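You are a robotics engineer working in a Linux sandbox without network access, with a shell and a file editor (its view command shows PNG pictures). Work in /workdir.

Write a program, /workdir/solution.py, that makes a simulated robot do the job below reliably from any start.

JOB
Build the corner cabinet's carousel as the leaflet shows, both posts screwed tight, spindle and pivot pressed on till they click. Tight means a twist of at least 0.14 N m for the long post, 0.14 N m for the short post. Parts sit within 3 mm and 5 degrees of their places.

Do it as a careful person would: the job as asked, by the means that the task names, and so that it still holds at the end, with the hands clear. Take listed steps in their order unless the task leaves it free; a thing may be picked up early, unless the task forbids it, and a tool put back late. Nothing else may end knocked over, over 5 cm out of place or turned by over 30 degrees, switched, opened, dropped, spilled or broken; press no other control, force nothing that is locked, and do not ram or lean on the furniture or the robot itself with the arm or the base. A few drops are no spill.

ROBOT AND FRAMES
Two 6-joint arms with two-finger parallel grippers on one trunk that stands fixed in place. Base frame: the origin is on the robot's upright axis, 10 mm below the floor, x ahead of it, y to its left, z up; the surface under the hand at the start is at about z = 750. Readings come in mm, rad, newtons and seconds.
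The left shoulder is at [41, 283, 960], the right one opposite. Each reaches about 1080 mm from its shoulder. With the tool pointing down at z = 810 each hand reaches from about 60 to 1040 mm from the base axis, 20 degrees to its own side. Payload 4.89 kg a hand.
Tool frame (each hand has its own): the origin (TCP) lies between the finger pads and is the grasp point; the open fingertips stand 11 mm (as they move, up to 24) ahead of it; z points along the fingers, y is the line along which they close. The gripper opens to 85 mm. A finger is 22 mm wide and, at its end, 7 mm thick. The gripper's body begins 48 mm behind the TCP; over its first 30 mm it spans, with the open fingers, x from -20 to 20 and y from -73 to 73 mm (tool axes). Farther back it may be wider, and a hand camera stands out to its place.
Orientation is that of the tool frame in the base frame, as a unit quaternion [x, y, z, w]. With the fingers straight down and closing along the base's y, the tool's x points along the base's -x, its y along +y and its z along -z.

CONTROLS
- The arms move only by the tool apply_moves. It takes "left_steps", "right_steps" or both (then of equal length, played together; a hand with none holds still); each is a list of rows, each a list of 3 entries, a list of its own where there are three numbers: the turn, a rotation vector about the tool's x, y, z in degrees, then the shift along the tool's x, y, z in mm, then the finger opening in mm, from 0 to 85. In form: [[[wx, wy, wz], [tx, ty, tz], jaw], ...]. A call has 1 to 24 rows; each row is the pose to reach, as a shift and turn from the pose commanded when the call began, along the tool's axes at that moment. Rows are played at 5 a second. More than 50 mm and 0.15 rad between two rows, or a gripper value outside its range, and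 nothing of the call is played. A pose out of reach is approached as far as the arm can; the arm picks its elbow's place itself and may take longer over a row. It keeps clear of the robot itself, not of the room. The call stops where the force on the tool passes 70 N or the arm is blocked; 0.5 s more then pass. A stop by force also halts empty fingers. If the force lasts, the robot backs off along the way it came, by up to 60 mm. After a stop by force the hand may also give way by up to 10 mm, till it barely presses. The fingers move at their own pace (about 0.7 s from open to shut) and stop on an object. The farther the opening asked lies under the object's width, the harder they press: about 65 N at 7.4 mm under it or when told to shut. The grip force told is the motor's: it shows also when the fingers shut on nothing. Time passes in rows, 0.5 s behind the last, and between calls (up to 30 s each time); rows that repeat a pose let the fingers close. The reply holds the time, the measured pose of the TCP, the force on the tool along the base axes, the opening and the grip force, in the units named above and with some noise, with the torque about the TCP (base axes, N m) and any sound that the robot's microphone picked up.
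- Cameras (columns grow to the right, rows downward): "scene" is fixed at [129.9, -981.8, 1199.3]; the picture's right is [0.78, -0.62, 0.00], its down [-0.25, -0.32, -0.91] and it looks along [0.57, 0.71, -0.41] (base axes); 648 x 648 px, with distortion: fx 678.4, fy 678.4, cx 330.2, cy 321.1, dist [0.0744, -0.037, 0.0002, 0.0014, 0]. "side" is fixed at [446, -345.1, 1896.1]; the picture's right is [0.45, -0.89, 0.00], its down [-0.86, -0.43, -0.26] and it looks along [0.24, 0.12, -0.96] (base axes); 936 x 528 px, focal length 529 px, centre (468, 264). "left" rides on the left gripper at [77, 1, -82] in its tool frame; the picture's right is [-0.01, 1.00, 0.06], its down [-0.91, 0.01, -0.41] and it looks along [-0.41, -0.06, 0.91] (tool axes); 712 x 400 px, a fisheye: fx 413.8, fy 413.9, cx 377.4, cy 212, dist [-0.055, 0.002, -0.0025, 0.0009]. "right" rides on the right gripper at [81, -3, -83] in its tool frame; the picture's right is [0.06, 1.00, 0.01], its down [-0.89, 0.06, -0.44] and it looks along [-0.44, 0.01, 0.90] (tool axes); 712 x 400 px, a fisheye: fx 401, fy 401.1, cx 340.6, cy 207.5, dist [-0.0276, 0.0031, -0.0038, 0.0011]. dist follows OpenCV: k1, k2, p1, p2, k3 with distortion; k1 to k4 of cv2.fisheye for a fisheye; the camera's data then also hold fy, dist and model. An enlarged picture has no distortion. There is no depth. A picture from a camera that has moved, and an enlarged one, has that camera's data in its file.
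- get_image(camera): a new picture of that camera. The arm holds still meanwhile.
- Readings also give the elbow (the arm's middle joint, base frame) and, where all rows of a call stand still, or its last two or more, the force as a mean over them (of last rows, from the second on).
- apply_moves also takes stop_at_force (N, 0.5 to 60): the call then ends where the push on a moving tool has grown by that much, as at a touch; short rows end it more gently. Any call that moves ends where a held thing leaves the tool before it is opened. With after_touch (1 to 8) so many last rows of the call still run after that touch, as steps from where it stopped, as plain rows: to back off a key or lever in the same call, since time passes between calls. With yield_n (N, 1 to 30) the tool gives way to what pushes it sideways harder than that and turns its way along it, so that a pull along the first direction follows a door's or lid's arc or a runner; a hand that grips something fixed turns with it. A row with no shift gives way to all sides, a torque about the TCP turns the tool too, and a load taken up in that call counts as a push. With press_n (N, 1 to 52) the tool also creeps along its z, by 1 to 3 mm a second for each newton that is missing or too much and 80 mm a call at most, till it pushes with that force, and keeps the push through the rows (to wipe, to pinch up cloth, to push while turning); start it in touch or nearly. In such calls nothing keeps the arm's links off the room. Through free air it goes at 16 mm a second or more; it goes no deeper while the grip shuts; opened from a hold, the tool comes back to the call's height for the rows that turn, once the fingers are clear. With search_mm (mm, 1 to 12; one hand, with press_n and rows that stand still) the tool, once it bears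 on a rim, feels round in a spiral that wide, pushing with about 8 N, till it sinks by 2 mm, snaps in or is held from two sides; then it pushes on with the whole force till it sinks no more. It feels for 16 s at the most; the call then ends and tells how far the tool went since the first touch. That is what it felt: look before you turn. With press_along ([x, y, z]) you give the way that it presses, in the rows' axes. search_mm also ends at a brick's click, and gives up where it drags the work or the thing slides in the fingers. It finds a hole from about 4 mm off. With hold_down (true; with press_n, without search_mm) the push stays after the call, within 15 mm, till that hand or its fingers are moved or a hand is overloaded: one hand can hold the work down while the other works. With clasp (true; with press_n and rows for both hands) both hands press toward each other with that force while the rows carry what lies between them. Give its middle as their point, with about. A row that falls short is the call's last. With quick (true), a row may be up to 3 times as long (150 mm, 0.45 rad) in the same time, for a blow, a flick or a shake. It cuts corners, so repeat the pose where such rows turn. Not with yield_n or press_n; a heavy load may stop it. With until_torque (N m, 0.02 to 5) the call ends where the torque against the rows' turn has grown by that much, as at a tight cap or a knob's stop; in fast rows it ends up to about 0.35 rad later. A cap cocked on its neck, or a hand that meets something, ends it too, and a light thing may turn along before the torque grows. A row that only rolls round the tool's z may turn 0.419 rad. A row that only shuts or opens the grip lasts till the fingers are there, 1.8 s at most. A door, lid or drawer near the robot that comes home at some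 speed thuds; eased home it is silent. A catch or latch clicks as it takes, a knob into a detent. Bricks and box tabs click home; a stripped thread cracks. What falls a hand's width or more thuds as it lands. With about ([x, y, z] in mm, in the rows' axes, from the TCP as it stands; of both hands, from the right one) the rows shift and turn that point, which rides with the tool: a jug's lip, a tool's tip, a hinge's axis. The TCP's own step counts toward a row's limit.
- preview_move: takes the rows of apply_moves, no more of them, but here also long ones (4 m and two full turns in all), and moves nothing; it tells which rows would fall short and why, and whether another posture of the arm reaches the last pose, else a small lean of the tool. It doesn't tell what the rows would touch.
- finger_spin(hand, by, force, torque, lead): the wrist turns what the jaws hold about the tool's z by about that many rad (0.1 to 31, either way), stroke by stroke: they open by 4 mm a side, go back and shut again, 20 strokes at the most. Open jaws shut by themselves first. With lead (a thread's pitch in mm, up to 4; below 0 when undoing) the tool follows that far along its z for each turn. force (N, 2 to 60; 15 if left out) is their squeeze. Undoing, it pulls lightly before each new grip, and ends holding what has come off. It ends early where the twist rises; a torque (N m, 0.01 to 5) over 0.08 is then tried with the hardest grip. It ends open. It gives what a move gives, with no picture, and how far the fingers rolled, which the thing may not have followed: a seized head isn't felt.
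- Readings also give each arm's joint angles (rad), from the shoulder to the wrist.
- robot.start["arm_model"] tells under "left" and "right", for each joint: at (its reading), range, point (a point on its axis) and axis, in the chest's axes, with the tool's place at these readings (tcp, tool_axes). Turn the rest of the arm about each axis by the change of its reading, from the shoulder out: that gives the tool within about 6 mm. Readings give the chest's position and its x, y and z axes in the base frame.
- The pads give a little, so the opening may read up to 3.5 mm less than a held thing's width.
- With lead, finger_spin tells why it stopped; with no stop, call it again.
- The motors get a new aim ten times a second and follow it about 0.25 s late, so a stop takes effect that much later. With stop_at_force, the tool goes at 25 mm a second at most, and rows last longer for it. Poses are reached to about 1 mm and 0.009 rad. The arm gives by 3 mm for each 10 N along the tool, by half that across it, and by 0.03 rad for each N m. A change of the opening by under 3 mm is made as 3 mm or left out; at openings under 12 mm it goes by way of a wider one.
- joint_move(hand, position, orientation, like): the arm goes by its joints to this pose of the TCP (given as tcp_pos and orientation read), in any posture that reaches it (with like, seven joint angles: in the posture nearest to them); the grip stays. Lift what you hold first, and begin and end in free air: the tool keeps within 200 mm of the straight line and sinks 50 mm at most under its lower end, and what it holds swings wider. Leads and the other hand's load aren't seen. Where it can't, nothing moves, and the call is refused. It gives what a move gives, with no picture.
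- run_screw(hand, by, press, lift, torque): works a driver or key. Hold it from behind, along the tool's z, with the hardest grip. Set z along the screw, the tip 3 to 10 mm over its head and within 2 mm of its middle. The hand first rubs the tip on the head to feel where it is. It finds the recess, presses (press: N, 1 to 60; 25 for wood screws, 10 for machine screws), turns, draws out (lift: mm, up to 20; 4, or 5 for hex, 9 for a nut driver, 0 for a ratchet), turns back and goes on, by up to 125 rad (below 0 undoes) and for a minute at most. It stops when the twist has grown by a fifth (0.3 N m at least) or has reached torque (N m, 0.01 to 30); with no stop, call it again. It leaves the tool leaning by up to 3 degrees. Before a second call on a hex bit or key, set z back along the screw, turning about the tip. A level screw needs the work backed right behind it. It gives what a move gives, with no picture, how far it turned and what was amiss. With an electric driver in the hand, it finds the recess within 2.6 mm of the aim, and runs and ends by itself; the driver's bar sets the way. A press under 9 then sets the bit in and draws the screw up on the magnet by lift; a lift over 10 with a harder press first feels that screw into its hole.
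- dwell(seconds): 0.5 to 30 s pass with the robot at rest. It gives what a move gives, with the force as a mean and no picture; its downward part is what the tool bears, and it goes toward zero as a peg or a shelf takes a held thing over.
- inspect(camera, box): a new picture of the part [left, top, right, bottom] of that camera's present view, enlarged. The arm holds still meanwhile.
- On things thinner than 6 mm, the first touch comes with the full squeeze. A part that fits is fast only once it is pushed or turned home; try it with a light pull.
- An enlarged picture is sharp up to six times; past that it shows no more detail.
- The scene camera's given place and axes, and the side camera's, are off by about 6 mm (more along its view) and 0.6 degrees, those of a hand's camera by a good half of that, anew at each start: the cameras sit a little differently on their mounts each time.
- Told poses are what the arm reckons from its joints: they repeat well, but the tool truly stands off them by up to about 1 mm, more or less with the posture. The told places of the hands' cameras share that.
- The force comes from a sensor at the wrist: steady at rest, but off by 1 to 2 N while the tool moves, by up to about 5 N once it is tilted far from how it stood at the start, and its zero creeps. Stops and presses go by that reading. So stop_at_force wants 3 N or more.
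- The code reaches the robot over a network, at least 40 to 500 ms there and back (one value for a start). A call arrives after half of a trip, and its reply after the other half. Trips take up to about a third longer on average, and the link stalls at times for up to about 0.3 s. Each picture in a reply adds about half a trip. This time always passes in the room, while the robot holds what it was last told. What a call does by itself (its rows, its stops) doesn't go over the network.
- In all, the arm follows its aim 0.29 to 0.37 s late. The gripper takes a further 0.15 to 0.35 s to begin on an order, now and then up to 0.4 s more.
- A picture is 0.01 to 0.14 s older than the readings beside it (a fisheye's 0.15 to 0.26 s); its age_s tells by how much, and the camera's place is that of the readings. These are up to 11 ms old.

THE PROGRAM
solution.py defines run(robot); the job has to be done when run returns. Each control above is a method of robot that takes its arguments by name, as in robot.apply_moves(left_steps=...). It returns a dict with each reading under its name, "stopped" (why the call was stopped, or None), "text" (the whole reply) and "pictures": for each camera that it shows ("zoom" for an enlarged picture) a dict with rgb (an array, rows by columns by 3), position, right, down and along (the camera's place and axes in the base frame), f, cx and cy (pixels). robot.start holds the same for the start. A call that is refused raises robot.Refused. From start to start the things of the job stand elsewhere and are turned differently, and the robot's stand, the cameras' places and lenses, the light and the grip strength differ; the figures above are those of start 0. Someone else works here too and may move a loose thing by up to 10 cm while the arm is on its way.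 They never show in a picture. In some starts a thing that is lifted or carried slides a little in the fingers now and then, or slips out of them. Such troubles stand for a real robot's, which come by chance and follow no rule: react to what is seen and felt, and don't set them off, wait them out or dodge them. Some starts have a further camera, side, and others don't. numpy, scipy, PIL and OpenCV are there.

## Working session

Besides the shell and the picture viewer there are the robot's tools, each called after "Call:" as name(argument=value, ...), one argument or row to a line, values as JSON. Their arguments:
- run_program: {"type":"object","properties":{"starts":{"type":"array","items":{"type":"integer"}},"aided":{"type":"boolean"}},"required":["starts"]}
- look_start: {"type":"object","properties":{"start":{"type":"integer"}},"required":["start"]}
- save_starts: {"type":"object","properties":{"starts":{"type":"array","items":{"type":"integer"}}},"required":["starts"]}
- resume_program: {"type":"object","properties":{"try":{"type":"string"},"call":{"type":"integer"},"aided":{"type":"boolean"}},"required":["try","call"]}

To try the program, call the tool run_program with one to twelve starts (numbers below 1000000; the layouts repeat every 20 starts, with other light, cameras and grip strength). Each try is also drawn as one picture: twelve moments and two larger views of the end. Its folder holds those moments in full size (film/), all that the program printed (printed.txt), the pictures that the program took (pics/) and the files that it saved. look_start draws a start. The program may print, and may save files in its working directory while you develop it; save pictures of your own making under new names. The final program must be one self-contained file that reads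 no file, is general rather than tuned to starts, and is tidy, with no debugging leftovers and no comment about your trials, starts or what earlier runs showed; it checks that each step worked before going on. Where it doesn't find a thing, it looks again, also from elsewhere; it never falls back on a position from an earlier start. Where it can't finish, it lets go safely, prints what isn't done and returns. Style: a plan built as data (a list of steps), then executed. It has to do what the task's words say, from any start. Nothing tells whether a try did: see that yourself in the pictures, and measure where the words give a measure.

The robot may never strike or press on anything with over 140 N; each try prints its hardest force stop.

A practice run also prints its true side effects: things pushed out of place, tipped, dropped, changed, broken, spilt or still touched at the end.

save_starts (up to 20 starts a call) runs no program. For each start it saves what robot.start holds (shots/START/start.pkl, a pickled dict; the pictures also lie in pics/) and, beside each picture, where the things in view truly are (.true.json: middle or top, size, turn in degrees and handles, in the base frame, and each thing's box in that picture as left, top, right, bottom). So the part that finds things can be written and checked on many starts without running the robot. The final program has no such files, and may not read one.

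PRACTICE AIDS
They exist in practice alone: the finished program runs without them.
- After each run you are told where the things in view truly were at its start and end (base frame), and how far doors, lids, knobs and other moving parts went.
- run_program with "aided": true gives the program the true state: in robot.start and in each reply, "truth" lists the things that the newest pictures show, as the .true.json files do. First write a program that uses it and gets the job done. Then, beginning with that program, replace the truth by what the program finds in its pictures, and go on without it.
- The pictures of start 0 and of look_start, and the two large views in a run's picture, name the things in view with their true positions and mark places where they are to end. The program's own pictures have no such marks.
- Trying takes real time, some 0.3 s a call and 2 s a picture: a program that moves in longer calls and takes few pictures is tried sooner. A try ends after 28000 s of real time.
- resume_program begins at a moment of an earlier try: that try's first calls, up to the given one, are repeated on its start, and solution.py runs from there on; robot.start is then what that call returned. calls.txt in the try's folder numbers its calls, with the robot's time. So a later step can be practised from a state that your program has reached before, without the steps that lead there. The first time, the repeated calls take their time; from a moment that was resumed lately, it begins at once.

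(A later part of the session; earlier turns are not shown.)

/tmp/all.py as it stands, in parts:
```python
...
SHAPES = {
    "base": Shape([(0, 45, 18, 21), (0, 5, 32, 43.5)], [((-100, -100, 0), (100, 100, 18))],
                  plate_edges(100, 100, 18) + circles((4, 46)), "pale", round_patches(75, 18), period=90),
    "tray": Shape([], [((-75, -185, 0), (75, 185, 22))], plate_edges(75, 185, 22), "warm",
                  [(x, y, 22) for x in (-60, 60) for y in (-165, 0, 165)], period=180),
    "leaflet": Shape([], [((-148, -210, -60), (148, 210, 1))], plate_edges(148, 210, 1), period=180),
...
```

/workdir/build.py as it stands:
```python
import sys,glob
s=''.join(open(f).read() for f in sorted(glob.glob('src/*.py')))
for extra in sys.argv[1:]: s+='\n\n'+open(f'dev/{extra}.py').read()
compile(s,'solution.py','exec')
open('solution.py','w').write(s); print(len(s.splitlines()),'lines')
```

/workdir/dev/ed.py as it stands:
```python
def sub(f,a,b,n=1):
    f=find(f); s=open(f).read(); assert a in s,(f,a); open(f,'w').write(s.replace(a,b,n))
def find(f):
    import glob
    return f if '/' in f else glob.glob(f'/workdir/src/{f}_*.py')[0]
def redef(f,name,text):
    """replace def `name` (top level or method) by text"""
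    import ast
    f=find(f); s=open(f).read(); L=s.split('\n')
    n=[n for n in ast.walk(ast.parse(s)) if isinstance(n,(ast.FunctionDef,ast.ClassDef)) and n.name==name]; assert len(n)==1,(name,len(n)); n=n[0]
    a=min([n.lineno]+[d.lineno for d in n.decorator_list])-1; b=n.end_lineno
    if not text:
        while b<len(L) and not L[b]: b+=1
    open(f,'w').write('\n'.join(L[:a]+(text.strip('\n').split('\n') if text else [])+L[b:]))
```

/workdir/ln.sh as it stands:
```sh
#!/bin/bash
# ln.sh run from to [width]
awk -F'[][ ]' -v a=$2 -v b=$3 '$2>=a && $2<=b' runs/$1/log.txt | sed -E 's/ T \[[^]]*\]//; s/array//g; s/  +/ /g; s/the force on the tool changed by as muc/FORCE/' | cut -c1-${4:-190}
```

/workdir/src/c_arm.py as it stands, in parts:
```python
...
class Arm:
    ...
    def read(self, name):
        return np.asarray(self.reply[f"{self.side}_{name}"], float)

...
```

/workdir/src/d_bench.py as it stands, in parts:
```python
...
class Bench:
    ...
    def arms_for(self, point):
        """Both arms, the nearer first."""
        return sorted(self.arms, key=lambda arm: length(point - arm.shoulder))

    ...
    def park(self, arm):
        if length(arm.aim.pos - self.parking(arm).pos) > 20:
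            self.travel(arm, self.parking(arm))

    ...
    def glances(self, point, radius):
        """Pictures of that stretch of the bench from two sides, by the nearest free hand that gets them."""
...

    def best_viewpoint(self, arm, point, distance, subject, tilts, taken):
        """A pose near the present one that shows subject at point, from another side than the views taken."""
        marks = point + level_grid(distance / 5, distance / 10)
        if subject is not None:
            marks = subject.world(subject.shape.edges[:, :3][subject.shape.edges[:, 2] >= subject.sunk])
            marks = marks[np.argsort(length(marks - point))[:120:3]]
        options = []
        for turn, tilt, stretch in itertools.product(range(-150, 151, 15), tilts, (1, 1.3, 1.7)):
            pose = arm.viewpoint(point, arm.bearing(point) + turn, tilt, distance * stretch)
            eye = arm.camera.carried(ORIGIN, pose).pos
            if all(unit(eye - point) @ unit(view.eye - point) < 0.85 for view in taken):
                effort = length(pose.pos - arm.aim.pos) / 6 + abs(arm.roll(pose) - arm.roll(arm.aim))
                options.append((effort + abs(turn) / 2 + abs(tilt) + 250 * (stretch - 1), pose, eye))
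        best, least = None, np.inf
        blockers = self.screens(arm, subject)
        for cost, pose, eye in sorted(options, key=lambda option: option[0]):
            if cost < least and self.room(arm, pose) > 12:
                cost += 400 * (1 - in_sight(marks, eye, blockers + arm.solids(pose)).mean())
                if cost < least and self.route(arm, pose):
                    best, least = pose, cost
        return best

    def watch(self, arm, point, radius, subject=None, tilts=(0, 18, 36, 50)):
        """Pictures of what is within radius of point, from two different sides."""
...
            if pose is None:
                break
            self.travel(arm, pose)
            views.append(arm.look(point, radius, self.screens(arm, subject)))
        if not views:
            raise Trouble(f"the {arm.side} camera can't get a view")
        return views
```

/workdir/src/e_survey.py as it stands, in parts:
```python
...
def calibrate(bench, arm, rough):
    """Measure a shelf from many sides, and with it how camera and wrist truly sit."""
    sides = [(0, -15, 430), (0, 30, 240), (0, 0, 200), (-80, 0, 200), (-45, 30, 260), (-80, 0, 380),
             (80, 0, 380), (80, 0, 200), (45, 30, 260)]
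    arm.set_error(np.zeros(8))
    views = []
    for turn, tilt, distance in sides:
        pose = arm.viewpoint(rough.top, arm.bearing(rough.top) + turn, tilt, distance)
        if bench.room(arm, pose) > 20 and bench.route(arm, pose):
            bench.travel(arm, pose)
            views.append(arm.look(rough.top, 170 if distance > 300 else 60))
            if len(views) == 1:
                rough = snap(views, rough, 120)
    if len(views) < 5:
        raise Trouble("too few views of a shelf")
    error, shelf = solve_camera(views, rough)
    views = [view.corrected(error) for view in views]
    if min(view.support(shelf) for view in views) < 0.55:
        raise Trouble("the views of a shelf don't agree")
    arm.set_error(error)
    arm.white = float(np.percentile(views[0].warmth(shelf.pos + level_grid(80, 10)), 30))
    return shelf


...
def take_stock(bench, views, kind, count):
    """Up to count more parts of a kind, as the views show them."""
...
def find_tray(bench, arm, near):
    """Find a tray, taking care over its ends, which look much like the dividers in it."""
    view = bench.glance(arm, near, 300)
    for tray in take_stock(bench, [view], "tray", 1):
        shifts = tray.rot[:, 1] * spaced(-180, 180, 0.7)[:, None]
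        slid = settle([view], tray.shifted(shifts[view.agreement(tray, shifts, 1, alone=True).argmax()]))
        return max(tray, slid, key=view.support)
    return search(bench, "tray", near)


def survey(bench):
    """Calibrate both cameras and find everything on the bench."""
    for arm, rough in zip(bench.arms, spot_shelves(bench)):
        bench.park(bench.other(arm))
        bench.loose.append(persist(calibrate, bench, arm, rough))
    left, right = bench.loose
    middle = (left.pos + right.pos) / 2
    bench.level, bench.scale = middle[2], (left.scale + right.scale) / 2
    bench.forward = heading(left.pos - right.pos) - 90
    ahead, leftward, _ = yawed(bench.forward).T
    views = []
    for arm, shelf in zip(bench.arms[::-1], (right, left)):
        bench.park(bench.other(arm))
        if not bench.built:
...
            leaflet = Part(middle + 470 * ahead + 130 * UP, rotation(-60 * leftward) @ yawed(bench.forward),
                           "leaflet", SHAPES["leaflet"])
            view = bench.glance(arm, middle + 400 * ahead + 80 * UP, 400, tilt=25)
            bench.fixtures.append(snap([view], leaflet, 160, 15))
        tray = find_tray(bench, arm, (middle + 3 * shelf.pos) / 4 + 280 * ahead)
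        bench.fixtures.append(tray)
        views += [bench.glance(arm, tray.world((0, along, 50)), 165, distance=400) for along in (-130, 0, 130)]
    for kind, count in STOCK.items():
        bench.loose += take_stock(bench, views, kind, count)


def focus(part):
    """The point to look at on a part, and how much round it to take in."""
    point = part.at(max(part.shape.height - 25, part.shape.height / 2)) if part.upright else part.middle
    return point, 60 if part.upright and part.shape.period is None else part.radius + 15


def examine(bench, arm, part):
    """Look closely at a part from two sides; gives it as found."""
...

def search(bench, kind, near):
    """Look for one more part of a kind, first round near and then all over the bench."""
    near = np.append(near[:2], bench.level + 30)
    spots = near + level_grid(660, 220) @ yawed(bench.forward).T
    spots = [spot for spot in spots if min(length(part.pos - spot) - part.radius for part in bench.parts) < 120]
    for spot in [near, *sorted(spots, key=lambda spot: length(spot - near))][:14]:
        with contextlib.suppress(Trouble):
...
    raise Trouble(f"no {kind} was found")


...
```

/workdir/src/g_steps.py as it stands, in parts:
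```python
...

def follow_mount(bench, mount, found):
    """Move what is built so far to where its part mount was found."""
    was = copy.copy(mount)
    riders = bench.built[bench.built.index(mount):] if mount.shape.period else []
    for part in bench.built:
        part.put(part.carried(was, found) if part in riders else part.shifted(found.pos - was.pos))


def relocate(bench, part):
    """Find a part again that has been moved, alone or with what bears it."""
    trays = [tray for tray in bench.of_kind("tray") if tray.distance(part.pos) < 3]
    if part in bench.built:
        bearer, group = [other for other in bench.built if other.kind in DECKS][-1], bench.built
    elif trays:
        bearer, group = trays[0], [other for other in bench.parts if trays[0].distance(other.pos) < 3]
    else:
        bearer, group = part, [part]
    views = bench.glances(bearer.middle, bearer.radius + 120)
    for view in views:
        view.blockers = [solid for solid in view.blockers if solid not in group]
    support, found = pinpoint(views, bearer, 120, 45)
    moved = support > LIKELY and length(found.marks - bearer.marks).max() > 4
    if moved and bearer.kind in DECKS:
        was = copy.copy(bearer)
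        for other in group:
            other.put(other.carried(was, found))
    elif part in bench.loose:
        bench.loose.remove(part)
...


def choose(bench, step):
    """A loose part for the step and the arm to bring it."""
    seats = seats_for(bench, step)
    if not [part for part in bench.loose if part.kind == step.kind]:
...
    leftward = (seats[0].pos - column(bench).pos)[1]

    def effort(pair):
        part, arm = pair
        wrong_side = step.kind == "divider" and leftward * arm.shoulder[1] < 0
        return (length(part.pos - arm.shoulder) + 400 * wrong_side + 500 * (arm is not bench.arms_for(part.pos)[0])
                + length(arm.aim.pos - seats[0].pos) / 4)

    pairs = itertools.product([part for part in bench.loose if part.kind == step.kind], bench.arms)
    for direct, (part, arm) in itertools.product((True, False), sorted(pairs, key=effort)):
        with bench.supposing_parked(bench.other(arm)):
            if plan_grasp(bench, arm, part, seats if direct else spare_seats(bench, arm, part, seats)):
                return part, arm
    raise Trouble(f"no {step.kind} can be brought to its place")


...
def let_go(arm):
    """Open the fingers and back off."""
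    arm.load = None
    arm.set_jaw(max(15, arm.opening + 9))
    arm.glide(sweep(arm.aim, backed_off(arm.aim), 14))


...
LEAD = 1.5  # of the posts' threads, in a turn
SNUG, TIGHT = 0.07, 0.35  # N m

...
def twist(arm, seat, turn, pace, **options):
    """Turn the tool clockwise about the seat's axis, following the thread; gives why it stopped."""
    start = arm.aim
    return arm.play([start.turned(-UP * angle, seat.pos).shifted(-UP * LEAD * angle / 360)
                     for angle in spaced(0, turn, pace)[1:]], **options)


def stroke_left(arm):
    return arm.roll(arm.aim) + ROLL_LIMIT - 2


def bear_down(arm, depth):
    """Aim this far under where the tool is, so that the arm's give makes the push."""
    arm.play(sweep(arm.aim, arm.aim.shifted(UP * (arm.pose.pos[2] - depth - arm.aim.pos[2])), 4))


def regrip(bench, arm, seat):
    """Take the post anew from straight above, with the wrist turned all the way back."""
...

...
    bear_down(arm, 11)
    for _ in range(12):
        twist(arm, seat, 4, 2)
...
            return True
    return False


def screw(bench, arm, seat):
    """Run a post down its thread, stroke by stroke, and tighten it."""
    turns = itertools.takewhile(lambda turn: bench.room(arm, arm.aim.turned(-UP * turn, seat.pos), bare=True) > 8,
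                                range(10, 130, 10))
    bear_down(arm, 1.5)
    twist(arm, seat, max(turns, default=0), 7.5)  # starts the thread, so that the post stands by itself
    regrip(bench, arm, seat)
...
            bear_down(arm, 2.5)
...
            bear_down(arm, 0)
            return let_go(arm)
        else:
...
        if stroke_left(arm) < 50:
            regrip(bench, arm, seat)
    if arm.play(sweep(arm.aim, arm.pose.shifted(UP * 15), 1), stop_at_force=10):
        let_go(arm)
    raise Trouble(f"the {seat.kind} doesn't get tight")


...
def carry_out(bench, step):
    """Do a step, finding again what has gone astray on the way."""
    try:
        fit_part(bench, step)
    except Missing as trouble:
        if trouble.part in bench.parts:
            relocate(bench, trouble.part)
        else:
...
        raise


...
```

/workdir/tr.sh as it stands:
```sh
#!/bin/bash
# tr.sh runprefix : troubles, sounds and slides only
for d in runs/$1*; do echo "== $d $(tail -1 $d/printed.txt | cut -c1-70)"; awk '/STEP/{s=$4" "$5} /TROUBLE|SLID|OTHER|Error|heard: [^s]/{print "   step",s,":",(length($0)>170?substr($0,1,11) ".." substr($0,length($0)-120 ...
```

```bash
cd /workdir && for d in runs/015*; do awk '/STEP 9/{f=1} /STEP 10/{f=0} f' $d/log.txt | grep -E " 17 |until" | sed -E 's/.* T \[ *[-0-9.]+ +[-0-9.]+ +([-0-9.]+) *\].*/\1/' | tr '\n' ' '; echo; done
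cat > /tmp/e.py <<'EOF'
exec(open('dev/ed.py').read())
sub('g','''    for _ in range(12):
        bear_down(arm, 2.5)
        snug = twist(arm, seat, stroke_left(arm), 14, until_torque=SNUG)
        if stroke_left(arm) < 50:
            regrip(bench, arm, seat)
        if snug and tighten(arm, seat):
            bear_down(arm, 0)
            return let_go(arm)
''','''    slack, snug = arm.read("ft_torque")[2], False
    for _ in range(30):
        if not snug:
            bear_down(arm, 2.5)
            snug = twist(arm, seat, min(166, stroke_left(arm)), 7, until_torque=SNUG)
        elif tighten(arm, seat, slack + TIGHT):
            bear_down(arm, 0)
            return let_go(arm)
        else:
            snug = False
        snug = snug or arm.read("ft_torque")[2] > slack + SNUG
        if stroke_left(arm) < 50:
            regrip(bench, arm, seat)
''')
sub('g','SNUG, TIGHT = 0.1, 0.35','SNUG, TIGHT = 0.07, 0.35')
redef('g','tighten','''
def tighten(arm, seat, torque):
    """Turn on bit by bit, pushing so that the base stays; gives whether the twist has reached torque."""
    bear_down(arm, 11)
    for _ in range(12):
        twist(arm, seat, 4, 2)
        if arm.read("ft_torque")[2] > torque:
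            return True
    return False
''')
sub('e','''            found = take_stock(bench, bench.glances(spot, 200 if SHAPES[kind].radius < 100 else 290), kind, 1)
            if found:
                return found
''','''            for part in take_stock(bench, bench.glances(spot, 200 if SHAPES[kind].radius < 100 else 290), kind, 1):
                return examine(bench, next(arm for arm in bench.arms_for(spot) if arm.load is None), part)
''')
# move focus/examine into the survey section; search now gives a single part
s=open(find('g')).read(); a=s.index('def focus(part)'); b=s.index('def follow_mount'); block=s[a:b]
open(find('g'),'w').write(s[:a]+s[b:])
sub('e','def search(bench',block+'def search(bench')
sub('e','bench.built += search(bench, "base", middle)','bench.built.append(search(bench, "base", middle))')
sub('e','search(bench, "tray", near)[0]','search(bench, "tray", near)')
sub('g','bench.loose += search(bench, part.kind, part.pos)','bench.loose.append(search(bench, part.kind, part.pos))')
sub('g','bench.loose += search(bench, step.kind, seats[0].pos)','bench.loose.append(search(bench, step.kind, seats[0].pos))')
sub('g','bench.loose += search(bench, step.kind, trouble.part.middle)','bench.loose.append(search(bench, step.kind, trouble.part.middle))')
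sub('d','''        views = []
        for _ in range(count):
            pose = self.best_viewpoint(arm, point, np.clip(2.4 * radius, 210, 460), subject, tilts, views)
            if pose is None:
                break
''','''        views, distance = [], np.clip(2.4 * radius, 210, 460)
        for _ in range(2):
            pose = self.best_viewpoint(arm, point, distance, subject, tilts, views)
            if pose is None and not views:
                self.park(arm)
                pose = self.best_viewpoint(arm, point, distance, subject, tilts, views)
            if pose is None:
                break
''')
sub('d','subject=None, count=2, tilts','subject=None, tilts')
sub('d','from count different sides','from two different sides')
sub('d','tilts, taken=())','tilts, taken)')
EOF
python3 /tmp/e.py && python3 build.py hooks
```

```text
0.05 0.02 0.03 0.02 0.05 0.02 0.05 0.04 -0.09 
0.03 0.02 0.04 0. 0.04 0.01 0.02 0.01 -0.1 
0.03 0.01 0.02 0.01 0.03 0.01 -0.05 
0. 0.01 0.03 0.01 0.02 0.02 -0.11 
0.03 0.03 0.04 0.04 0.02 0.04 -0.08 
0.03 0. 0.03 -0.01 0.02 0. -0.08 
0.04 0. 0.03 0.01 0.02 0.02 -0.11 
0.02 0.03 0. 0.02 0.01 0.02 0. 0.03 0.01 -0.13 
1887 lines
```

Call:
run_program(
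  starts=[22,24,26,29,30,33,35,36,37,39],
  aided=true,
)

```text
start 22: the program ran to its end; ended at 1537 s after 645 calls; force stops 0; side effects: none; picture: runs/016_start22/film.png
truly, at the start (base frame, mm): carousel base middle [581.0, -82.0, 760.0], turned 102.0 degrees; thrust bearing middle [669.0, 197.0, 764.0], turned -41.0 degrees; carousel shelf middle [473.0, 191.0, 757.0], turned 169.0 degrees; shelf divider middle [791.0, 68.0, 768.0], turned -154.0 degrees; shelf divider middle [775.0, 101.0, 768.0], turned -154.0 degrees; shelf divider middle [758.0, 134.0, 768.0], turned -154.0 degrees; shelf divider middle [742.0, 167.0, 768.0], turned -154.0 degrees; lock ring middle [727.0, 245.0, 765.0], turned 78.0 degrees; spacer sleeve middle [627.0, 311.0, 791.0], turned -35.0 degrees; thrust bearing middle [822.0, -310.0, 764.0], turned 159.0 degrees; carousel shelf middle [592.0, -356.0, 757.0], turned -153.0 degrees; shelf divider middle [828.0, -115.0, 768.0], turned -168.0 degrees; shelf divider middle [836.0, -151.0, 768.0], turned -168.0 degrees; shelf divider middle [843.0, -187.0, 768.0], turned -168.0 degrees; shelf divider middle [851.0, -224.0, 768.0], turned -168.0 degrees; lock ring middle [903.0, -262.0, 765.0], turned -148.0 degrees
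truly, at the end (base frame, mm): carousel base middle [581.0, -81.0, 760.0], turned 100.0 degrees; thrust bearing middle [581.0, -81.0, 774.0], turned -60.0 degrees; carousel shelf middle [581.0, -82.0, 798.0], turned 101.0 degrees; shelf divider middle [659.0, -65.0, 966.0], turned -168.0 degrees; shelf divider middle [565.0, -4.0, 966.0], turned 102.0 degrees; shelf divider middle [659.0, -66.0, 808.0], turned 11.0 degrees; shelf divider middle [566.0, -5.0, 808.0], turned 101.0 degrees; lock ring middle [582.0, -81.0, 824.0], turned 14.0 degrees; spacer sleeve middle [582.0, -81.0, 878.0], turned -69.0 degrees; thrust bearing middle [582.0, -80.0, 932.0], turned -173.0 degrees; carousel shelf middle [582.0, -81.0, 956.0], turned -78.0 degrees; shelf divider middle [598.0, -158.0, 966.0], turned -78.0 degrees; shelf divider middle [504.0, -97.0, 966.0], turned -168.0 degrees; shelf divider middle [597.0, -160.0, 808.0], turned -78.0 degrees; shelf divider middle [505.0, -97.0, 808.0], turned -169.0 degrees; lock ring middle [581.0, -82.0, 982.0], turned -107.0 degrees
The carousel is built.

start 24: the program ran to its end; ended at 1682 s after 684 calls; force stops 0; side effects: none; picture: runs/016_start24/film.png
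truly, at the start (base frame, mm): carousel base middle [572.0, -64.0, 764.0], turned 177.0 degrees; thrust bearing middle [797.0, 184.0, 768.0], turned 77.0 degrees; carousel shelf middle [561.0, 268.0, 761.0], turned -171.0 degrees; shelf divider middle [798.0, -6.0, 772.0], turned 170.0 degrees; shelf divider middle [805.0, 29.0, 772.0], turned 170.0 degrees; shelf divider middle [811.0, 64.0, 772.0], turned 170.0 degrees; shelf divider middle [818.0, 99.0, 772.0], turned 170.0 degrees; lock ring middle [864.0, 172.0, 769.0], turned 7.0 degrees; spacer sleeve middle [812.0, 276.0, 793.0], turned 129.0 degrees; thrust bearing middle [727.0, -399.0, 768.0], turned 72.0 degrees; carousel shelf middle [508.0, -395.0, 761.0], turned -142.0 degrees; shelf divider middle [794.0, -225.0, 772.0], turned 175.0 degrees; shelf divider middle [791.0, -260.0, 772.0], turned 175.0 degrees; shelf divider middle [787.0, -296.0, 772.0], turned 175.0 degrees; shelf divider middle [784.0, -331.0, 772.0], turned 175.0 degrees; lock ring middle [805.0, -404.0, 769.0], turned 116.0 degrees
truly, at the end (base frame, mm): carousel base middle [571.0, -64.0, 764.0], turned 176.0 degrees; thrust bearing middle [571.0, -64.0, 929.0], turned 60.0 degrees; carousel shelf middle [570.0, -64.0, 952.0], turned 177.0 degrees; shelf divider middle [567.0, -138.0, 962.0], turned -93.0 degrees; shelf divider middle [574.0, 11.0, 962.0], turned 87.0 degrees; shelf divider middle [497.0, -56.0, 810.0], turned 174.0 degrees; shelf divider middle [579.0, 11.0, 810.0], turned 84.0 degrees; lock ring middle [571.0, -64.0, 977.0], turned -26.0 degrees; spacer sleeve middle [571.0, -64.0, 877.0], turned 96.0 degrees; thrust bearing middle [572.0, -63.0, 777.0], turned 98.0 degrees; carousel shelf middle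 [571.0, -63.0, 801.0], turned -6.0 degrees; shelf divider middle [645.0, -67.0, 962.0], turned 177.0 degrees; shelf divider middle [495.0, -60.0, 962.0], turned 177.0 degrees; shelf divider middle [568.0, -139.0, 810.0], turned -91.0 degrees; shelf divider middle [646.0, -71.0, 810.0], turned -6.0 degrees; lock ring middle [572.0, -64.0, 825.0], turned 128.0 degrees
The carousel is built.

start 26: the program ran to its end; ended at 1739 s after 646 calls; force stops 0; side effects: none; picture: runs/016_start26/film.png
truly, at the start (base frame, mm): carousel base middle [448.0, -227.0, 760.0], turned 78.0 degrees; thrust bearing middle [674.0, 63.0, 763.0], turned -118.0 degrees; carousel shelf middle [450.0, 131.0, 757.0], turned 35.0 degrees; shelf divider middle [684.0, -120.0, 767.0], turned 170.0 degrees; shelf divider middle [690.0, -85.0, 767.0], turned 170.0 degrees; shelf divider middle [696.0, -51.0, 767.0], turned 170.0 degrees; shelf divider middle [702.0, -16.0, 767.0], turned 170.0 degrees; lock ring middle [755.0, 46.0, 764.0], turned 64.0 degrees; spacer sleeve middle [695.0, 157.0, 788.0], turned 6.0 degrees; thrust bearing middle [625.0, -486.0, 763.0], turned -175.0 degrees; carousel shelf middle [364.0, -588.0, 757.0], turned -170.0 degrees; shelf divider middle [698.0, -340.0, 767.0], turned 171.0 degrees; shelf divider middle [692.0, -375.0, 767.0], turned 171.0 degrees; shelf divider middle [687.0, -409.0, 767.0], turned 171.0 degrees; shelf divider middle [682.0, -444.0, 767.0], turned 171.0 degrees; lock ring middle [721.0, -516.0, 764.0], turned 65.0 degrees
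truly, at the end (base frame, mm): carousel base middle [449.0, -226.0, 760.0], turned 78.0 degrees; thrust bearing middle [449.0, -226.0, 922.0], turned -145.0 degrees; carousel shelf middle [448.0, -226.0, 945.0], turned -11.0 degrees; shelf divider middle [463.0, -154.0, 954.0], turned -101.0 degrees; shelf divider middle [375.0, -212.0, 954.0], turned 169.0 degrees; shelf divider middle [522.0, -241.0, 954.0], turned 169.0 degrees; shelf divider middle [434.0, -299.0, 954.0], turned -101.0 degrees; lock ring middle [449.0, -227.0, 969.0], turned 37.0 degrees; spacer sleeve middle [449.0, -226.0, 871.0], turned -36.0 degrees; thrust bearing middle [448.0, -226.0, 773.0], turned -173.0 degrees; carousel shelf middle [449.0, -227.0, 796.0], turned -102.0 degrees; shelf divider middle [434.0, -300.0, 805.0], turned -102.0 degrees; shelf divider middle [522.0, -242.0, 805.0], turned -12.0 degrees; shelf divider middle [377.0, -211.0, 805.0], turned 168.0 degrees; shelf divider middle [465.0, -152.0, 805.0], turned 78.0 degrees; lock ring middle [448.0, -226.0, 820.0], turned 39.0 degrees
The carousel is built.

start 29: the program ran to its end; ended at 1576 s after 685 calls; force stops 0; side effects: none; picture: runs/016_start29/film.png
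truly, at the start (base frame, mm): carousel base middle [508.0, -249.0, 765.0], turned -114.0 degrees; thrust bearing middle [812.0, -19.0, 769.0], turned 137.0 degrees; carousel shelf middle [599.0, 14.0, 762.0], turned -110.0 degrees; shelf divider middle [842.0, -171.0, 772.0], turned -5.0 degrees; shelf divider middle [845.0, -135.0, 772.0], turned 175.0 degrees; shelf divider middle [848.0, -99.0, 772.0], turned 175.0 degrees; shelf divider middle [851.0, -63.0, 772.0], turned 175.0 degrees; lock ring middle [885.0, -6.0, 770.0], turned 48.0 degrees; spacer sleeve middle [827.0, 115.0, 794.0], turned 93.0 degrees; thrust bearing middle [721.0, -545.0, 769.0], turned -70.0 degrees; carousel shelf middle [445.0, -569.0, 762.0], turned 27.0 degrees; shelf divider middle [767.0, -390.0, 772.0], turned 174.0 degrees; shelf divider middle [764.0, -426.0, 772.0], turned 174.0 degrees; shelf divider middle [760.0, -462.0, 772.0], turned 174.0 degrees; shelf divider middle [756.0, -498.0, 772.0], turned 174.0 degrees; lock ring middle [798.0, -551.0, 770.0], turned 173.0 degrees
truly, at the end (base frame, mm): carousel base middle [509.0, -250.0, 765.0], turned -115.0 degrees; thrust bearing middle [509.0, -250.0, 932.0], turned 173.0 degrees; carousel shelf middle [510.0, -250.0, 955.0], turned -114.0 degrees; shelf divider middle [541.0, -180.0, 965.0], turned 66.0 degrees; shelf divider middle [439.0, -218.0, 965.0], turned 156.0 degrees; shelf divider middle [580.0, -281.0, 965.0], turned 156.0 degrees; shelf divider middle [479.0, -320.0, 965.0], turned -114.0 degrees; lock ring middle [509.0, -250.0, 980.0], turned 39.0 degrees; spacer sleeve middle [510.0, -250.0, 880.0], turned 54.0 degrees; thrust bearing middle [510.0, -250.0, 778.0], turned -93.0 degrees; carousel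 shelf middle [510.0, -250.0, 802.0], turned 66.0 degrees; shelf divider middle [479.0, -320.0, 811.0], turned -114.0 degrees; shelf divider middle [581.0, -281.0, 811.0], turned -24.0 degrees; shelf divider middle [440.0, -218.0, 811.0], turned 156.0 degrees; shelf divider middle [541.0, -179.0, 811.0], turned 66.0 degrees; lock ring middle [509.0, -249.0, 826.0], turned 149.0 degrees
The carousel is built.

start 30: the program ran to its end; ended at 1521 s after 672 calls; force stops 0; side effects: none; picture: runs/016_start30/film.png
truly, at the start (base frame, mm): carousel base middle [602.0, -105.0, 759.0], turned -21.0 degrees; thrust bearing middle [825.0, 240.0, 762.0], turned -179.0 degrees; carousel shelf middle [559.0, 241.0, 756.0], turned -112.0 degrees; shelf divider middle [862.0, 58.0, 766.0], turned 177.0 degrees; shelf divider middle [864.0, 94.0, 766.0], turned 177.0 degrees; shelf divider middle [866.0, 129.0, 766.0], turned 177.0 degrees; shelf divider middle [868.0, 165.0, 766.0], turned 177.0 degrees; lock ring middle [905.0, 222.0, 763.0], turned 112.0 degrees; spacer sleeve middle [840.0, 340.0, 788.0], turned 34.0 degrees; thrust bearing middle [832.0, -308.0, 762.0], turned -94.0 degrees; carousel shelf middle [583.0, -445.0, 756.0], turned 83.0 degrees; shelf divider middle [860.0, -158.0, 766.0], turned -178.0 degrees; shelf divider middle [861.0, -194.0, 766.0], turned -178.0 degrees; shelf divider middle [863.0, -230.0, 766.0], turned -178.0 degrees; shelf divider middle [864.0, -265.0, 766.0], turned -178.0 degrees; lock ring middle [902.0, -338.0, 763.0], turned 35.0 degrees
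truly, at the end (base frame, mm): carousel base middle [602.0, -104.0, 759.0], turned -22.0 degrees; thrust bearing middle [602.0, -103.0, 772.0], turned 151.0 degrees; carousel shelf middle [602.0, -103.0, 795.0], turned 160.0 degrees; shelf divider middle [532.0, -78.0, 957.0], turned 160.0 degrees; shelf divider middle [629.0, -32.0, 957.0], turned 70.0 degrees; shelf divider middle [531.0, -77.0, 805.0], turned 160.0 degrees; shelf divider middle [628.0, -31.0, 805.0], turned 70.0 degrees; lock ring middle [603.0, -103.0, 972.0], turned 56.0 degrees; spacer sleeve middle [603.0, -104.0, 872.0], turned -2.0 degrees; thrust bearing middle [602.0, -103.0, 924.0], turned -68.0 degrees; carousel shelf middle [603.0, -103.0, 948.0], turned 160.0 degrees; shelf divider middle [577.0, -175.0, 957.0], turned -110.0 degrees; shelf divider middle [674.0, -130.0, 957.0], turned 160.0 degrees; shelf divider middle [576.0, -174.0, 805.0], turned -110.0 degrees; shelf divider middle [673.0, -129.0, 805.0], turned -20.0 degrees; lock ring middle [602.0, -104.0, 820.0], turned 59.0 degrees
The carousel is built.

start 33: the program ran to its end; ended at 2040 s after 715 calls; force stops 0; side effects: none; picture: runs/016_start33/film.png
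truly, at the start (base frame, mm): carousel base middle [505.0, -271.0, 770.0], turned 177.0 degrees; thrust bearing middle [810.0, -24.0, 774.0], turned 92.0 degrees; carousel shelf middle [579.0, 75.0, 767.0], turned -96.0 degrees; shelf divider middle [802.0, -230.0, 778.0], turned 162.0 degrees; shelf divider middle [814.0, -192.0, 778.0], turned 162.0 degrees; shelf divider middle [826.0, -155.0, 778.0], turned 162.0 degrees; shelf divider middle [838.0, -117.0, 778.0], turned 162.0 degrees; lock ring middle [891.0, -48.0, 775.0], turned 118.0 degrees; spacer sleeve middle [857.0, 77.0, 802.0], turned 113.0 degrees; thrust bearing middle [711.0, -585.0, 774.0], turned -160.0 degrees; carousel shelf middle [465.0, -699.0, 767.0], turned -168.0 degrees; shelf divider middle [760.0, -413.0, 778.0], turned 177.0 degrees; shelf divider middle [758.0, -452.0, 778.0], turned -3.0 degrees; shelf divider middle [756.0, -492.0, 778.0], turned 177.0 degrees; shelf divider middle [754.0, -531.0, 778.0], turned 177.0 degrees; lock ring middle [806.0, -598.0, 775.0], turned 40.0 degrees
truly, at the end (base frame, mm): carousel base middle [506.0, -271.0, 770.0], turned 176.0 degrees; thrust bearing middle [506.0, -272.0, 953.0], turned 29.0 degrees; carousel shelf middle [506.0, -272.0, 979.0], turned -93.0 degrees; shelf divider middle [511.0, -188.0, 989.0], turned -93.0 degrees; shelf divider middle [423.0, -267.0, 989.0], turned 177.0 degrees; shelf divider middle [589.0, -276.0, 989.0], turned 177.0 degrees; shelf divider middle [501.0, -355.0, 989.0], turned 86.0 degrees; lock ring middle [506.0, -271.0, 1006.0], turned 69.0 degrees; spacer sleeve middle [506.0, -271.0, 896.0], turned 86.0 degrees; thrust bearing middle [506.0, -272.0, 785.0], turned -179.0 degrees;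 carousel shelf middle [505.0, -271.0, 811.0], turned -93.0 degrees; shelf divider middle [589.0, -276.0, 821.0], turned 177.0 degrees; shelf divider middle [510.0, -188.0, 821.0], turned -93.0 degrees; shelf divider middle [422.0, -266.0, 821.0], turned 177.0 degrees; shelf divider middle [500.0, -354.0, 821.0], turned -93.0 degrees; lock ring middle [507.0, -271.0, 838.0], turned 37.0 degrees
The carousel is built.

start 35: the program ran to its end; ended at 1549 s after 650 calls; force stops 0; side effects: none; picture: runs/016_start35/film.png
truly, at the start (base frame, mm): carousel base middle [473.0, -206.0, 766.0], turned -73.0 degrees; thrust bearing middle [738.0, 78.0, 771.0], turned 73.0 degrees; carousel shelf middle [515.0, 204.0, 763.0], turned -103.0 degrees; shelf divider middle [725.0, -120.0, 775.0], turned 158.0 degrees; shelf divider middle [740.0, -83.0, 775.0], turned 158.0 degrees; shelf divider middle [755.0, -47.0, 775.0], turned 159.0 degrees; shelf divider middle [770.0, -10.0, 775.0], turned 158.0 degrees; lock ring middle [831.0, 59.0, 772.0], turned -18.0 degrees; spacer sleeve middle [802.0, 183.0, 799.0], turned -61.0 degrees; thrust bearing middle [611.0, -488.0, 771.0], turned -8.0 degrees; carousel shelf middle [353.0, -517.0, 763.0], turned -96.0 degrees; shelf divider middle [696.0, -308.0, 775.0], turned 174.0 degrees; shelf divider middle [692.0, -347.0, 775.0], turned 174.0 degrees; shelf divider middle [688.0, -386.0, 775.0], turned 174.0 degrees; shelf divider middle [683.0, -426.0, 775.0], turned 174.0 degrees; lock ring middle [726.0, -506.0, 772.0], turned 57.0 degrees
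truly, at the end (base frame, mm): carousel base middle [473.0, -206.0, 766.0], turned -74.0 degrees; thrust bearing middle [473.0, -206.0, 949.0], turned 45.0 degrees; carousel shelf middle [473.0, -206.0, 975.0], turned -164.0 degrees; shelf divider middle [450.0, -125.0, 986.0], turned -74.0 degrees; shelf divider middle [553.0, -183.0, 986.0], turned -164.0 degrees; shelf divider middle [393.0, -229.0, 986.0], turned -164.0 degrees; shelf divider middle [496.0, -286.0, 986.0], turned 106.0 degrees; lock ring middle [474.0, -206.0, 1003.0], turned -46.0 degrees; spacer sleeve middle [473.0, -206.0, 892.0], turned -89.0 degrees; thrust bearing middle [474.0, -206.0, 781.0], turned 8.0 degrees; carousel shelf middle [473.0, -205.0, 807.0], turned 17.0 degrees; shelf divider middle [497.0, -285.0, 817.0], turned -73.0 degrees; shelf divider middle [392.0, -230.0, 817.0], turned -163.0 degrees; shelf divider middle [554.0, -181.0, 817.0], turned -163.0 degrees; shelf divider middle [448.0, -125.0, 817.0], turned 107.0 degrees; lock ring middle [472.0, -206.0, 834.0], turned 43.0 degrees
The carousel is built.

start 36: the program ran to its end; ended at 1516 s after 661 calls; force stops 0; side effects: none; picture: runs/016_start36/film.png
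truly, at the start (base frame, mm): carousel base middle [418.0, -96.0, 759.0], turned 79.0 degrees; thrust bearing middle [627.0, 188.0, 763.0], turned 109.0 degrees; carousel shelf middle [431.0, 187.0, 756.0], turned -11.0 degrees; shelf divider middle [695.0, -6.0, 767.0], turned -177.0 degrees; shelf divider middle [693.0, 33.0, 767.0], turned -177.0 degrees; shelf divider middle [691.0, 71.0, 767.0], turned -177.0 degrees; shelf divider middle [689.0, 110.0, 767.0], turned -177.0 degrees; lock ring middle [724.0, 204.0, 764.0], turned -17.0 degrees; spacer sleeve middle [637.0, 293.0, 790.0], turned -47.0 degrees; thrust bearing middle [673.0, -366.0, 763.0], turned -103.0 degrees; carousel shelf middle [434.0, -529.0, 756.0], turned -48.0 degrees; shelf divider middle [712.0, -203.0, 767.0], turned -178.0 degrees; shelf divider middle [713.0, -241.0, 767.0], turned -178.0 degrees; shelf divider middle [715.0, -279.0, 767.0], turned -178.0 degrees; shelf divider middle [716.0, -318.0, 767.0], turned -178.0 degrees; lock ring middle [772.0, -378.0, 764.0], turned 162.0 degrees
truly, at the end (base frame, mm): carousel base middle [419.0, -96.0, 759.0], turned 75.0 degrees; thrust bearing middle [419.0, -96.0, 773.0], turned 82.0 degrees; carousel shelf middle [419.0, -96.0, 798.0], turned -102.0 degrees; shelf divider middle [403.0, -177.0, 972.0], turned -101.0 degrees; shelf divider middle [434.0, -18.0, 972.0], turned 79.0 degrees; shelf divider middle [339.0, -80.0, 808.0], turned 168.0 degrees; shelf divider middle [435.0, -17.0, 808.0], turned 78.0 degrees; lock ring middle [419.0, -96.0, 988.0], turned -58.0 degrees; spacer sleeve middle [419.0, -96.0, 881.0], turned -88.0 degrees; thrust bearing middle [418.0, -97.0, 937.0], turned -69.0 degrees; carousel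 shelf middle [419.0, -97.0, 962.0], turned 79.0 degrees; shelf divider middle [498.0, -113.0, 972.0], turned 169.0 degrees; shelf divider middle [338.0, -82.0, 972.0], turned 169.0 degrees; shelf divider middle [402.0, -176.0, 808.0], turned -102.0 degrees; shelf divider middle [498.0, -112.0, 808.0], turned -12.0 degrees; lock ring middle [418.0, -96.0, 824.0], turned -164.0 degrees
The carousel is built.

start 37: the program ran to its end; ended at 1690 s after 650 calls; force stops 0; side effects: none; picture: runs/016_start37/film.png
truly, at the start (base frame, mm): carousel base middle [662.0, -82.0, 753.0], turned -82.0 degrees; thrust bearing middle [821.0, 257.0, 757.0], turned -143.0 degrees; carousel shelf middle [545.0, 235.0, 750.0], turned 34.0 degrees; shelf divider middle [831.0, 101.0, 761.0], turned 173.0 degrees; shelf divider middle [836.0, 137.0, 761.0], turned 173.0 degrees; shelf divider middle [840.0, 173.0, 761.0], turned 173.0 degrees; shelf divider middle [845.0, 210.0, 761.0], turned 173.0 degrees; lock ring middle [897.0, 274.0, 758.0], turned -10.0 degrees; spacer sleeve middle [829.0, 390.0, 783.0], turned 176.0 degrees; thrust bearing middle [898.0, -313.0, 757.0], turned 20.0 degrees; carousel shelf middle [715.0, -383.0, 750.0], turned -63.0 degrees; shelf divider middle [890.0, -130.0, 761.0], turned -161.0 degrees; shelf divider middle [901.0, -164.0, 761.0], turned -161.0 degrees; shelf divider middle [913.0, -199.0, 761.0], turned -161.0 degrees; shelf divider middle [924.0, -234.0, 761.0], turned -161.0 degrees; lock ring middle [968.0, -275.0, 758.0], turned -87.0 degrees
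truly, at the end (base frame, mm): carousel base middle [662.0, -82.0, 753.0], turned -82.0 degrees; thrust bearing middle [661.0, -82.0, 766.0], turned -120.0 degrees; carousel shelf middle [662.0, -81.0, 790.0], turned 8.0 degrees; shelf divider middle [738.0, -69.0, 956.0], turned -171.0 degrees; shelf divider middle [650.0, -3.0, 956.0], turned 99.0 degrees; shelf divider middle [739.0, -70.0, 800.0], turned 8.0 degrees; shelf divider middle [650.0, -3.0, 800.0], turned 99.0 degrees; lock ring middle [662.0, -82.0, 971.0], turned -46.0 degrees; spacer sleeve middle [662.0, -82.0, 869.0], turned 140.0 degrees; thrust bearing middle [661.0, -82.0, 922.0], turned 41.0 degrees; carousel shelf middle [662.0, -81.0, 946.0], turned 9.0 degrees; shelf divider middle [585.0, -92.0, 800.0], turned -172.0 degrees; shelf divider middle [673.0, -158.0, 800.0], turned -82.0 degrees; shelf divider middle [585.0, -93.0, 956.0], turned -171.0 degrees; shelf divider middle [673.0, -158.0, 956.0], turned -81.0 degrees; lock ring middle [662.0, -82.0, 815.0], turned -7.0 degrees
The carousel is built.

start 39: the program ran to its end; ended at 1550 s after 650 calls; force stops 0; side effects: none; picture: runs/016_start39/film.png
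truly, at the start (base frame, mm): carousel base middle [442.0, -254.0, 758.0], turned -83.0 degrees; thrust bearing middle [764.0, -36.0, 762.0], turned 155.0 degrees; carousel shelf middle [580.0, 79.0, 755.0], turned 167.0 degrees; shelf divider middle [764.0, -196.0, 766.0], turned 167.0 degrees; shelf divider middle [773.0, -159.0, 766.0], turned 167.0 degrees; shelf divider middle [781.0, -122.0, 766.0], turned 167.0 degrees; shelf divider middle [790.0, -85.0, 766.0], turned 167.0 degrees; lock ring middle [854.0, -7.0, 763.0], turned 149.0 degrees; spacer sleeve middle [792.0, 102.0, 789.0], turned -75.0 degrees; thrust bearing middle [679.0, -622.0, 762.0], turned -119.0 degrees; carousel shelf middle [455.0, -584.0, 755.0], turned 75.0 degrees; shelf divider middle [695.0, -414.0, 766.0], turned -171.0 degrees; shelf divider middle [701.0, -452.0, 766.0], turned -171.0 degrees; shelf divider middle [707.0, -489.0, 766.0], turned -171.0 degrees; shelf divider middle [712.0, -526.0, 766.0], turned -171.0 degrees; lock ring middle [762.0, -598.0, 763.0], turned 123.0 degrees
truly, at the end (base frame, mm): carousel base middle [443.0, -254.0, 758.0], turned -86.0 degrees; thrust bearing middle [443.0, -255.0, 933.0], turned -152.0 degrees; carousel shelf middle [444.0, -255.0, 958.0], turned -172.0 degrees; shelf divider middle [432.0, -175.0, 968.0], turned -82.0 degrees; shelf divider middle [522.0, -243.0, 968.0], turned -172.0 degrees; shelf divider middle [364.0, -266.0, 968.0], turned -172.0 degrees; shelf divider middle [455.0, -334.0, 968.0], turned 98.0 degrees; lock ring middle [444.0, -255.0, 983.0], turned 96.0 degrees; spacer sleeve middle [444.0, -255.0, 878.0], turned -113.0 degrees; thrust bearing middle [444.0, -254.0, 772.0], turned -128.0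 degrees; carousel shelf middle [443.0, -254.0, 797.0], turned 7.0 degrees; shelf divider middle [434.0, -173.0, 807.0], turned 97.0 degrees; shelf divider middle [522.0, -245.0, 807.0], turned -173.0 degrees; shelf divider middle [364.0, -263.0, 807.0], turned -173.0 degrees; shelf divider middle [452.0, -333.0, 807.0], turned -83.0 degrees; lock ring middle [443.0, -254.0, 823.0], turned 144.0 degrees
The carousel is built.
```

```bash
cd /workdir && cp -r src src_016; ./tr.sh 016 10 | cut -c1-170
```

```text
== runs/016_start22 The carousel is built.
== runs/016_start24 The carousel is built.
== runs/016_start26 The carousel is built.
== runs/016_start29 The carousel is built.
   step 0 long : [82 206] HELD long post [0.52, 0.69] d [ 0.4 -1.1 -3.8] r [-0.3 -0.2 -0. ]  SLID
   step 18 pivot : [639 1493] TROUBLE the pivot is not where it was
== runs/016_start30 The carousel is built.
   step 12 divider : [499 1138] HELD divider [0.82, 0.91] d [-0.6  0.2 -4. ] r [ 0.1  0.3 -0.5] err [-1.2 -0.6 -1.3] yaw -0.8 tilt 0 SLID
== runs/016_start33 The carousel is built.
   step 11 shelf : [470 1322] TROUBLE the shelf is not where it was
   step 17 spindle : [644 1869]   r 17  [ 509.65 -668.89  896.39] [-69.4  15.2   0.1] F [ 0.2 -0.3  0.6] T [0.1  0.05 0.  ] o 0.0 30.2  the held thing left the tool; the 
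   step 17 spindle : [644 1869] TROUBLE the spindle is not where it was
== runs/016_start35 The carousel is built.
== runs/016_start36 The carousel is built.
== runs/016_start37 The carousel is built.
   step 11 shelf : [449 1168] HELD shelf [0.52, 0.66] d [ 0.   0.  -6.3] r [ 0.1 -0.1  0.2] err [ 0.2  0.2 -0.7] yaw -0.3 tilt 1 SLID
   step 18 pivot : [635 1653] HELD pivot [0.3, 0.81] d [-0.  -0.4 -3. ] r [ 0.2 -0.5  0. ]  SLID
== runs/016_start39 The carousel is built.
```

View /workdir/runs/016_start33/film.png

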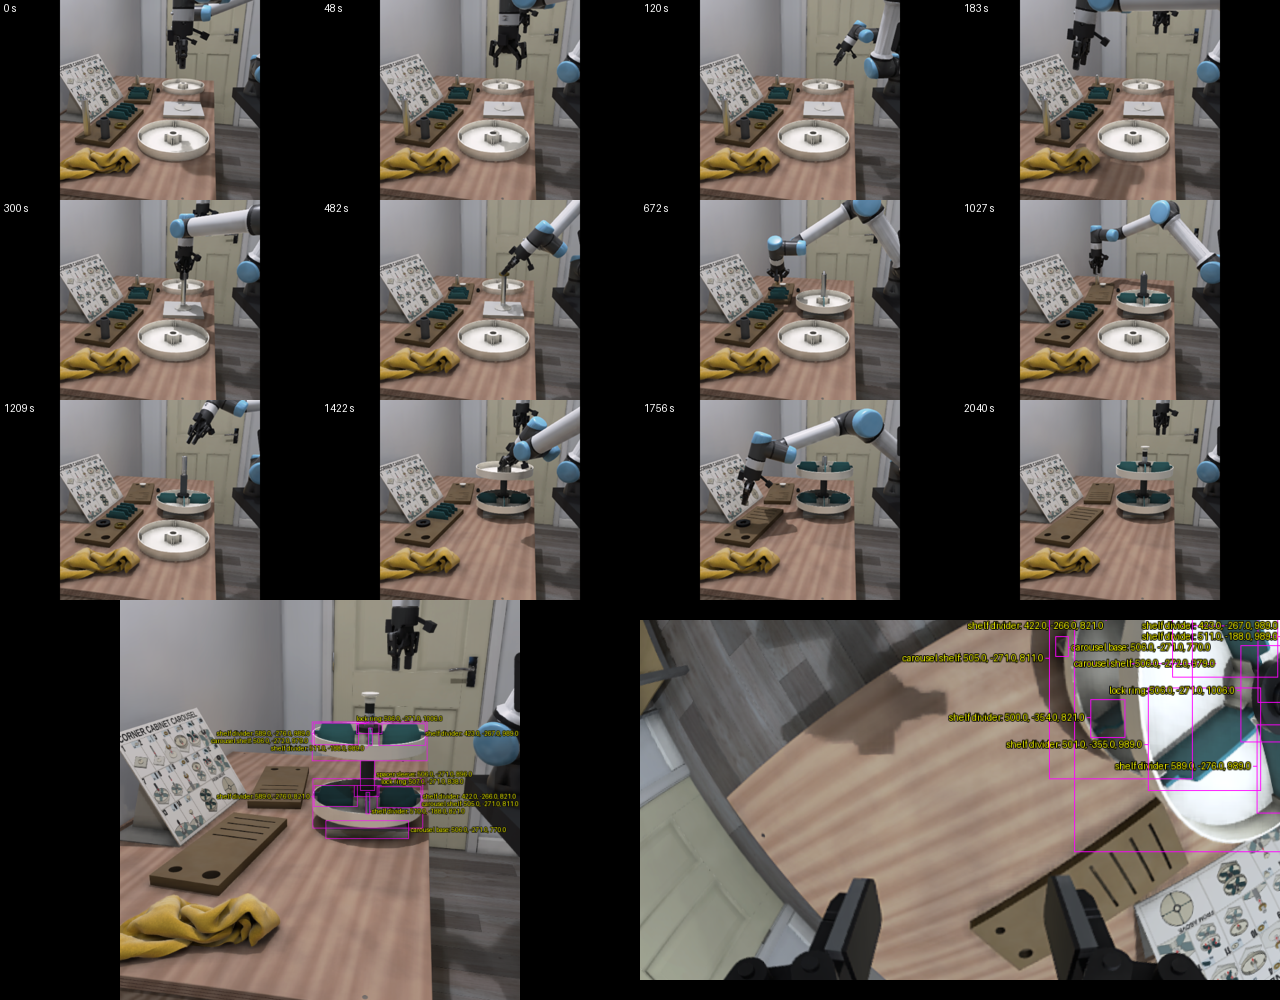

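```bash
cd /workdir && ./ln.sh 016_start33 634 668 200 | grep -v "^\[6[45][05-9] [0-9]*\] r"; ./ln.sh 016_start33 466 482 | grep -E "PIN|STOCK|TROU"; grep -h "stopped" runs/016_start33/calls.txt | head -3
```

```text
[635 1832] r 6 [ 591.7 -602.34 862.25] [-32.1 36. 0.1] F [-0.4 -0.9 1.7] o 73.9 0.0 
[636 1832] PIN spindle [0.69 0.71] [ 638.4 -651.1 758.7] d [-0.5 -0.2 0.9] r [ 0. -0. -0.4] 
[636 1832] PIN spindle [0.39 0.36] [ 639. -592.9 758.7] d [0. 4. 0.9] r [-0. 0. -0.6] 
[636 1832] GRASP right roll -64 tilt 15 o 35 1.6s
[637 1852] r 2 [ 591.7 -602.44 862.25] [-32.1 36. 0.1] F [-0.1 -0.7 2.1] o 35.3 0.0 
[638 1856] r 17 [ 638.78 -603.24 818.75] [-90.5 15. 0. ] F [-0.5 -0.4 0.8] o 35.3 0.0 
[639 1856] PIN spindle [0.73] [ 638.4 -650.9 758.5] d [-0. 0.2 -0.2] r [ 0. -0. -0.] 
[641 1863] r 2 [ 638.48 -613.84 779.85] [-91. 15. 0.1] F [-0.6 -0.5 1.3] o 24.1 38.7 
[642 1864] r 3 [ 638.38 -613.74 789.85] [-91. 15. 0.1] F [-0.4 -0.3 0.1] o 24.1 38.7 
[643 1866] r 2 [ 638.38 -613.74 799.25] [-91. 15. 0.1] F [-0.1 -0.6 0.1] o 24.1 39.1 
[644 1869] r 17 [ 509.65 -668.89 896.39] [-69.4 15.2 0.1] F [ 0.2 -0.3 0.6] o 0.0 30.2 the held thing left the tool; the comma ['heard: thud']
[644 1869] TROUBLE the spindle is not where it was
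[649 1879] STOCK spindle [0.61] next 0.00 5s [(([ 603., -664., 758.]), 'LYING')]
[652 1893] r 8 [ 566.82 -627.86 862.39] [-52.2 36. 0.2] F [-0.6 -1.2 2.4] o 85.1 0.0 
[653 1893] PIN spindle [0.63 0.9 ] [ 579.2 -650.4 758.5] d [-0.2 0.7 0.9] r [ 0. 0. -0.2] 
[653 1893] PIN spindle [0.36 0.4 ] [ 630.3 -678.3 758.6] d [ 3.4 -1.4 1. ] r [ 0. 0. -0.2] 
[653 1893] STEP 17 spindle cpu 332
[654 1899] r 6 [ 610.04 -682.78 873.62] [-52.1 0.2 0.2] F [-0.3 0.4 -0.7] o 85.1 0.0 
[657 1902] PIN spindle [0.72 0.89] [ 579.3 -650.5 758.2] d [ 0.2 -0.1 -0.3] r [0. 0. 0.] 
[657 1902] PIN spindle [0.39 0.43] [ 630.4 -678.5 758.3] d [ 3.8 -2.1 -0.2] r [ 0. 0. -0.] 
[657 1902] GRASP right roll 4 tilt -55 o 35 0.5s
[660 1912] PIN spindle [0.72] [ 579.1 -650.2 758.3] d [-0.2 0.3 0. ] r [ 0. 0. -0.] 
[661 1916] r 8 {'stop_at_force': 6} [ 617.1 -671.55 770.46] [-28.8 -54.9 -0.2] F [-1.6 -2. -2.4] o 34.3 0.0 
[662 1918] r 2 [ 617.2 -671.65 770.56] [-28.8 -54.9 -0.2] F [-1.4 -2.3 -2.1] o 23.8 39.3 
[663 1920] r 3 [ 616.9 -671.35 780.96] [-28.8 -54.9 -0.2] F [-2.1 -2. -2.6] o 23.8 39.1 
[664 1921] r 2 [ 616.9 -671.55 790.56] [-28.8 -54.9 -0.2] F [-1.8 -2.3 -2.7] o 23.8 39.0 
[665 1927] r 24 [ 519.69 -335.49 1120.48] [19.5 16.8 -0.1] F [ 0. -0.4 -0.2] o 23.8 39.0 
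[666 1929] r 4 [ 497.14 -278.41 1119.85] [31.3 35.1 0. ] F [-0.6 -0.8 0.4] o 23.8 38.7 
[668 1933] r 6 [ 494.82 -270.68 1120.32] [-3.7 35.4 0.1] F [-0.4 -1.1 1.2] o 23.8 38.4 
[470 1322] TROUBLE the shelf is not where it was
[475 1331] STOCK shelf [0.74] next 0.00 12s [(([581., 76., 766.]), 'up')]
[479 1351] PIN shelf [0.81 0.8 ] [581. 75.6 745.5] d [-0. -0.1 -0.2] r [-0. 0. -0.] err [ 0. 0.6 -0.7] yaw 0.3 tilt 0
```

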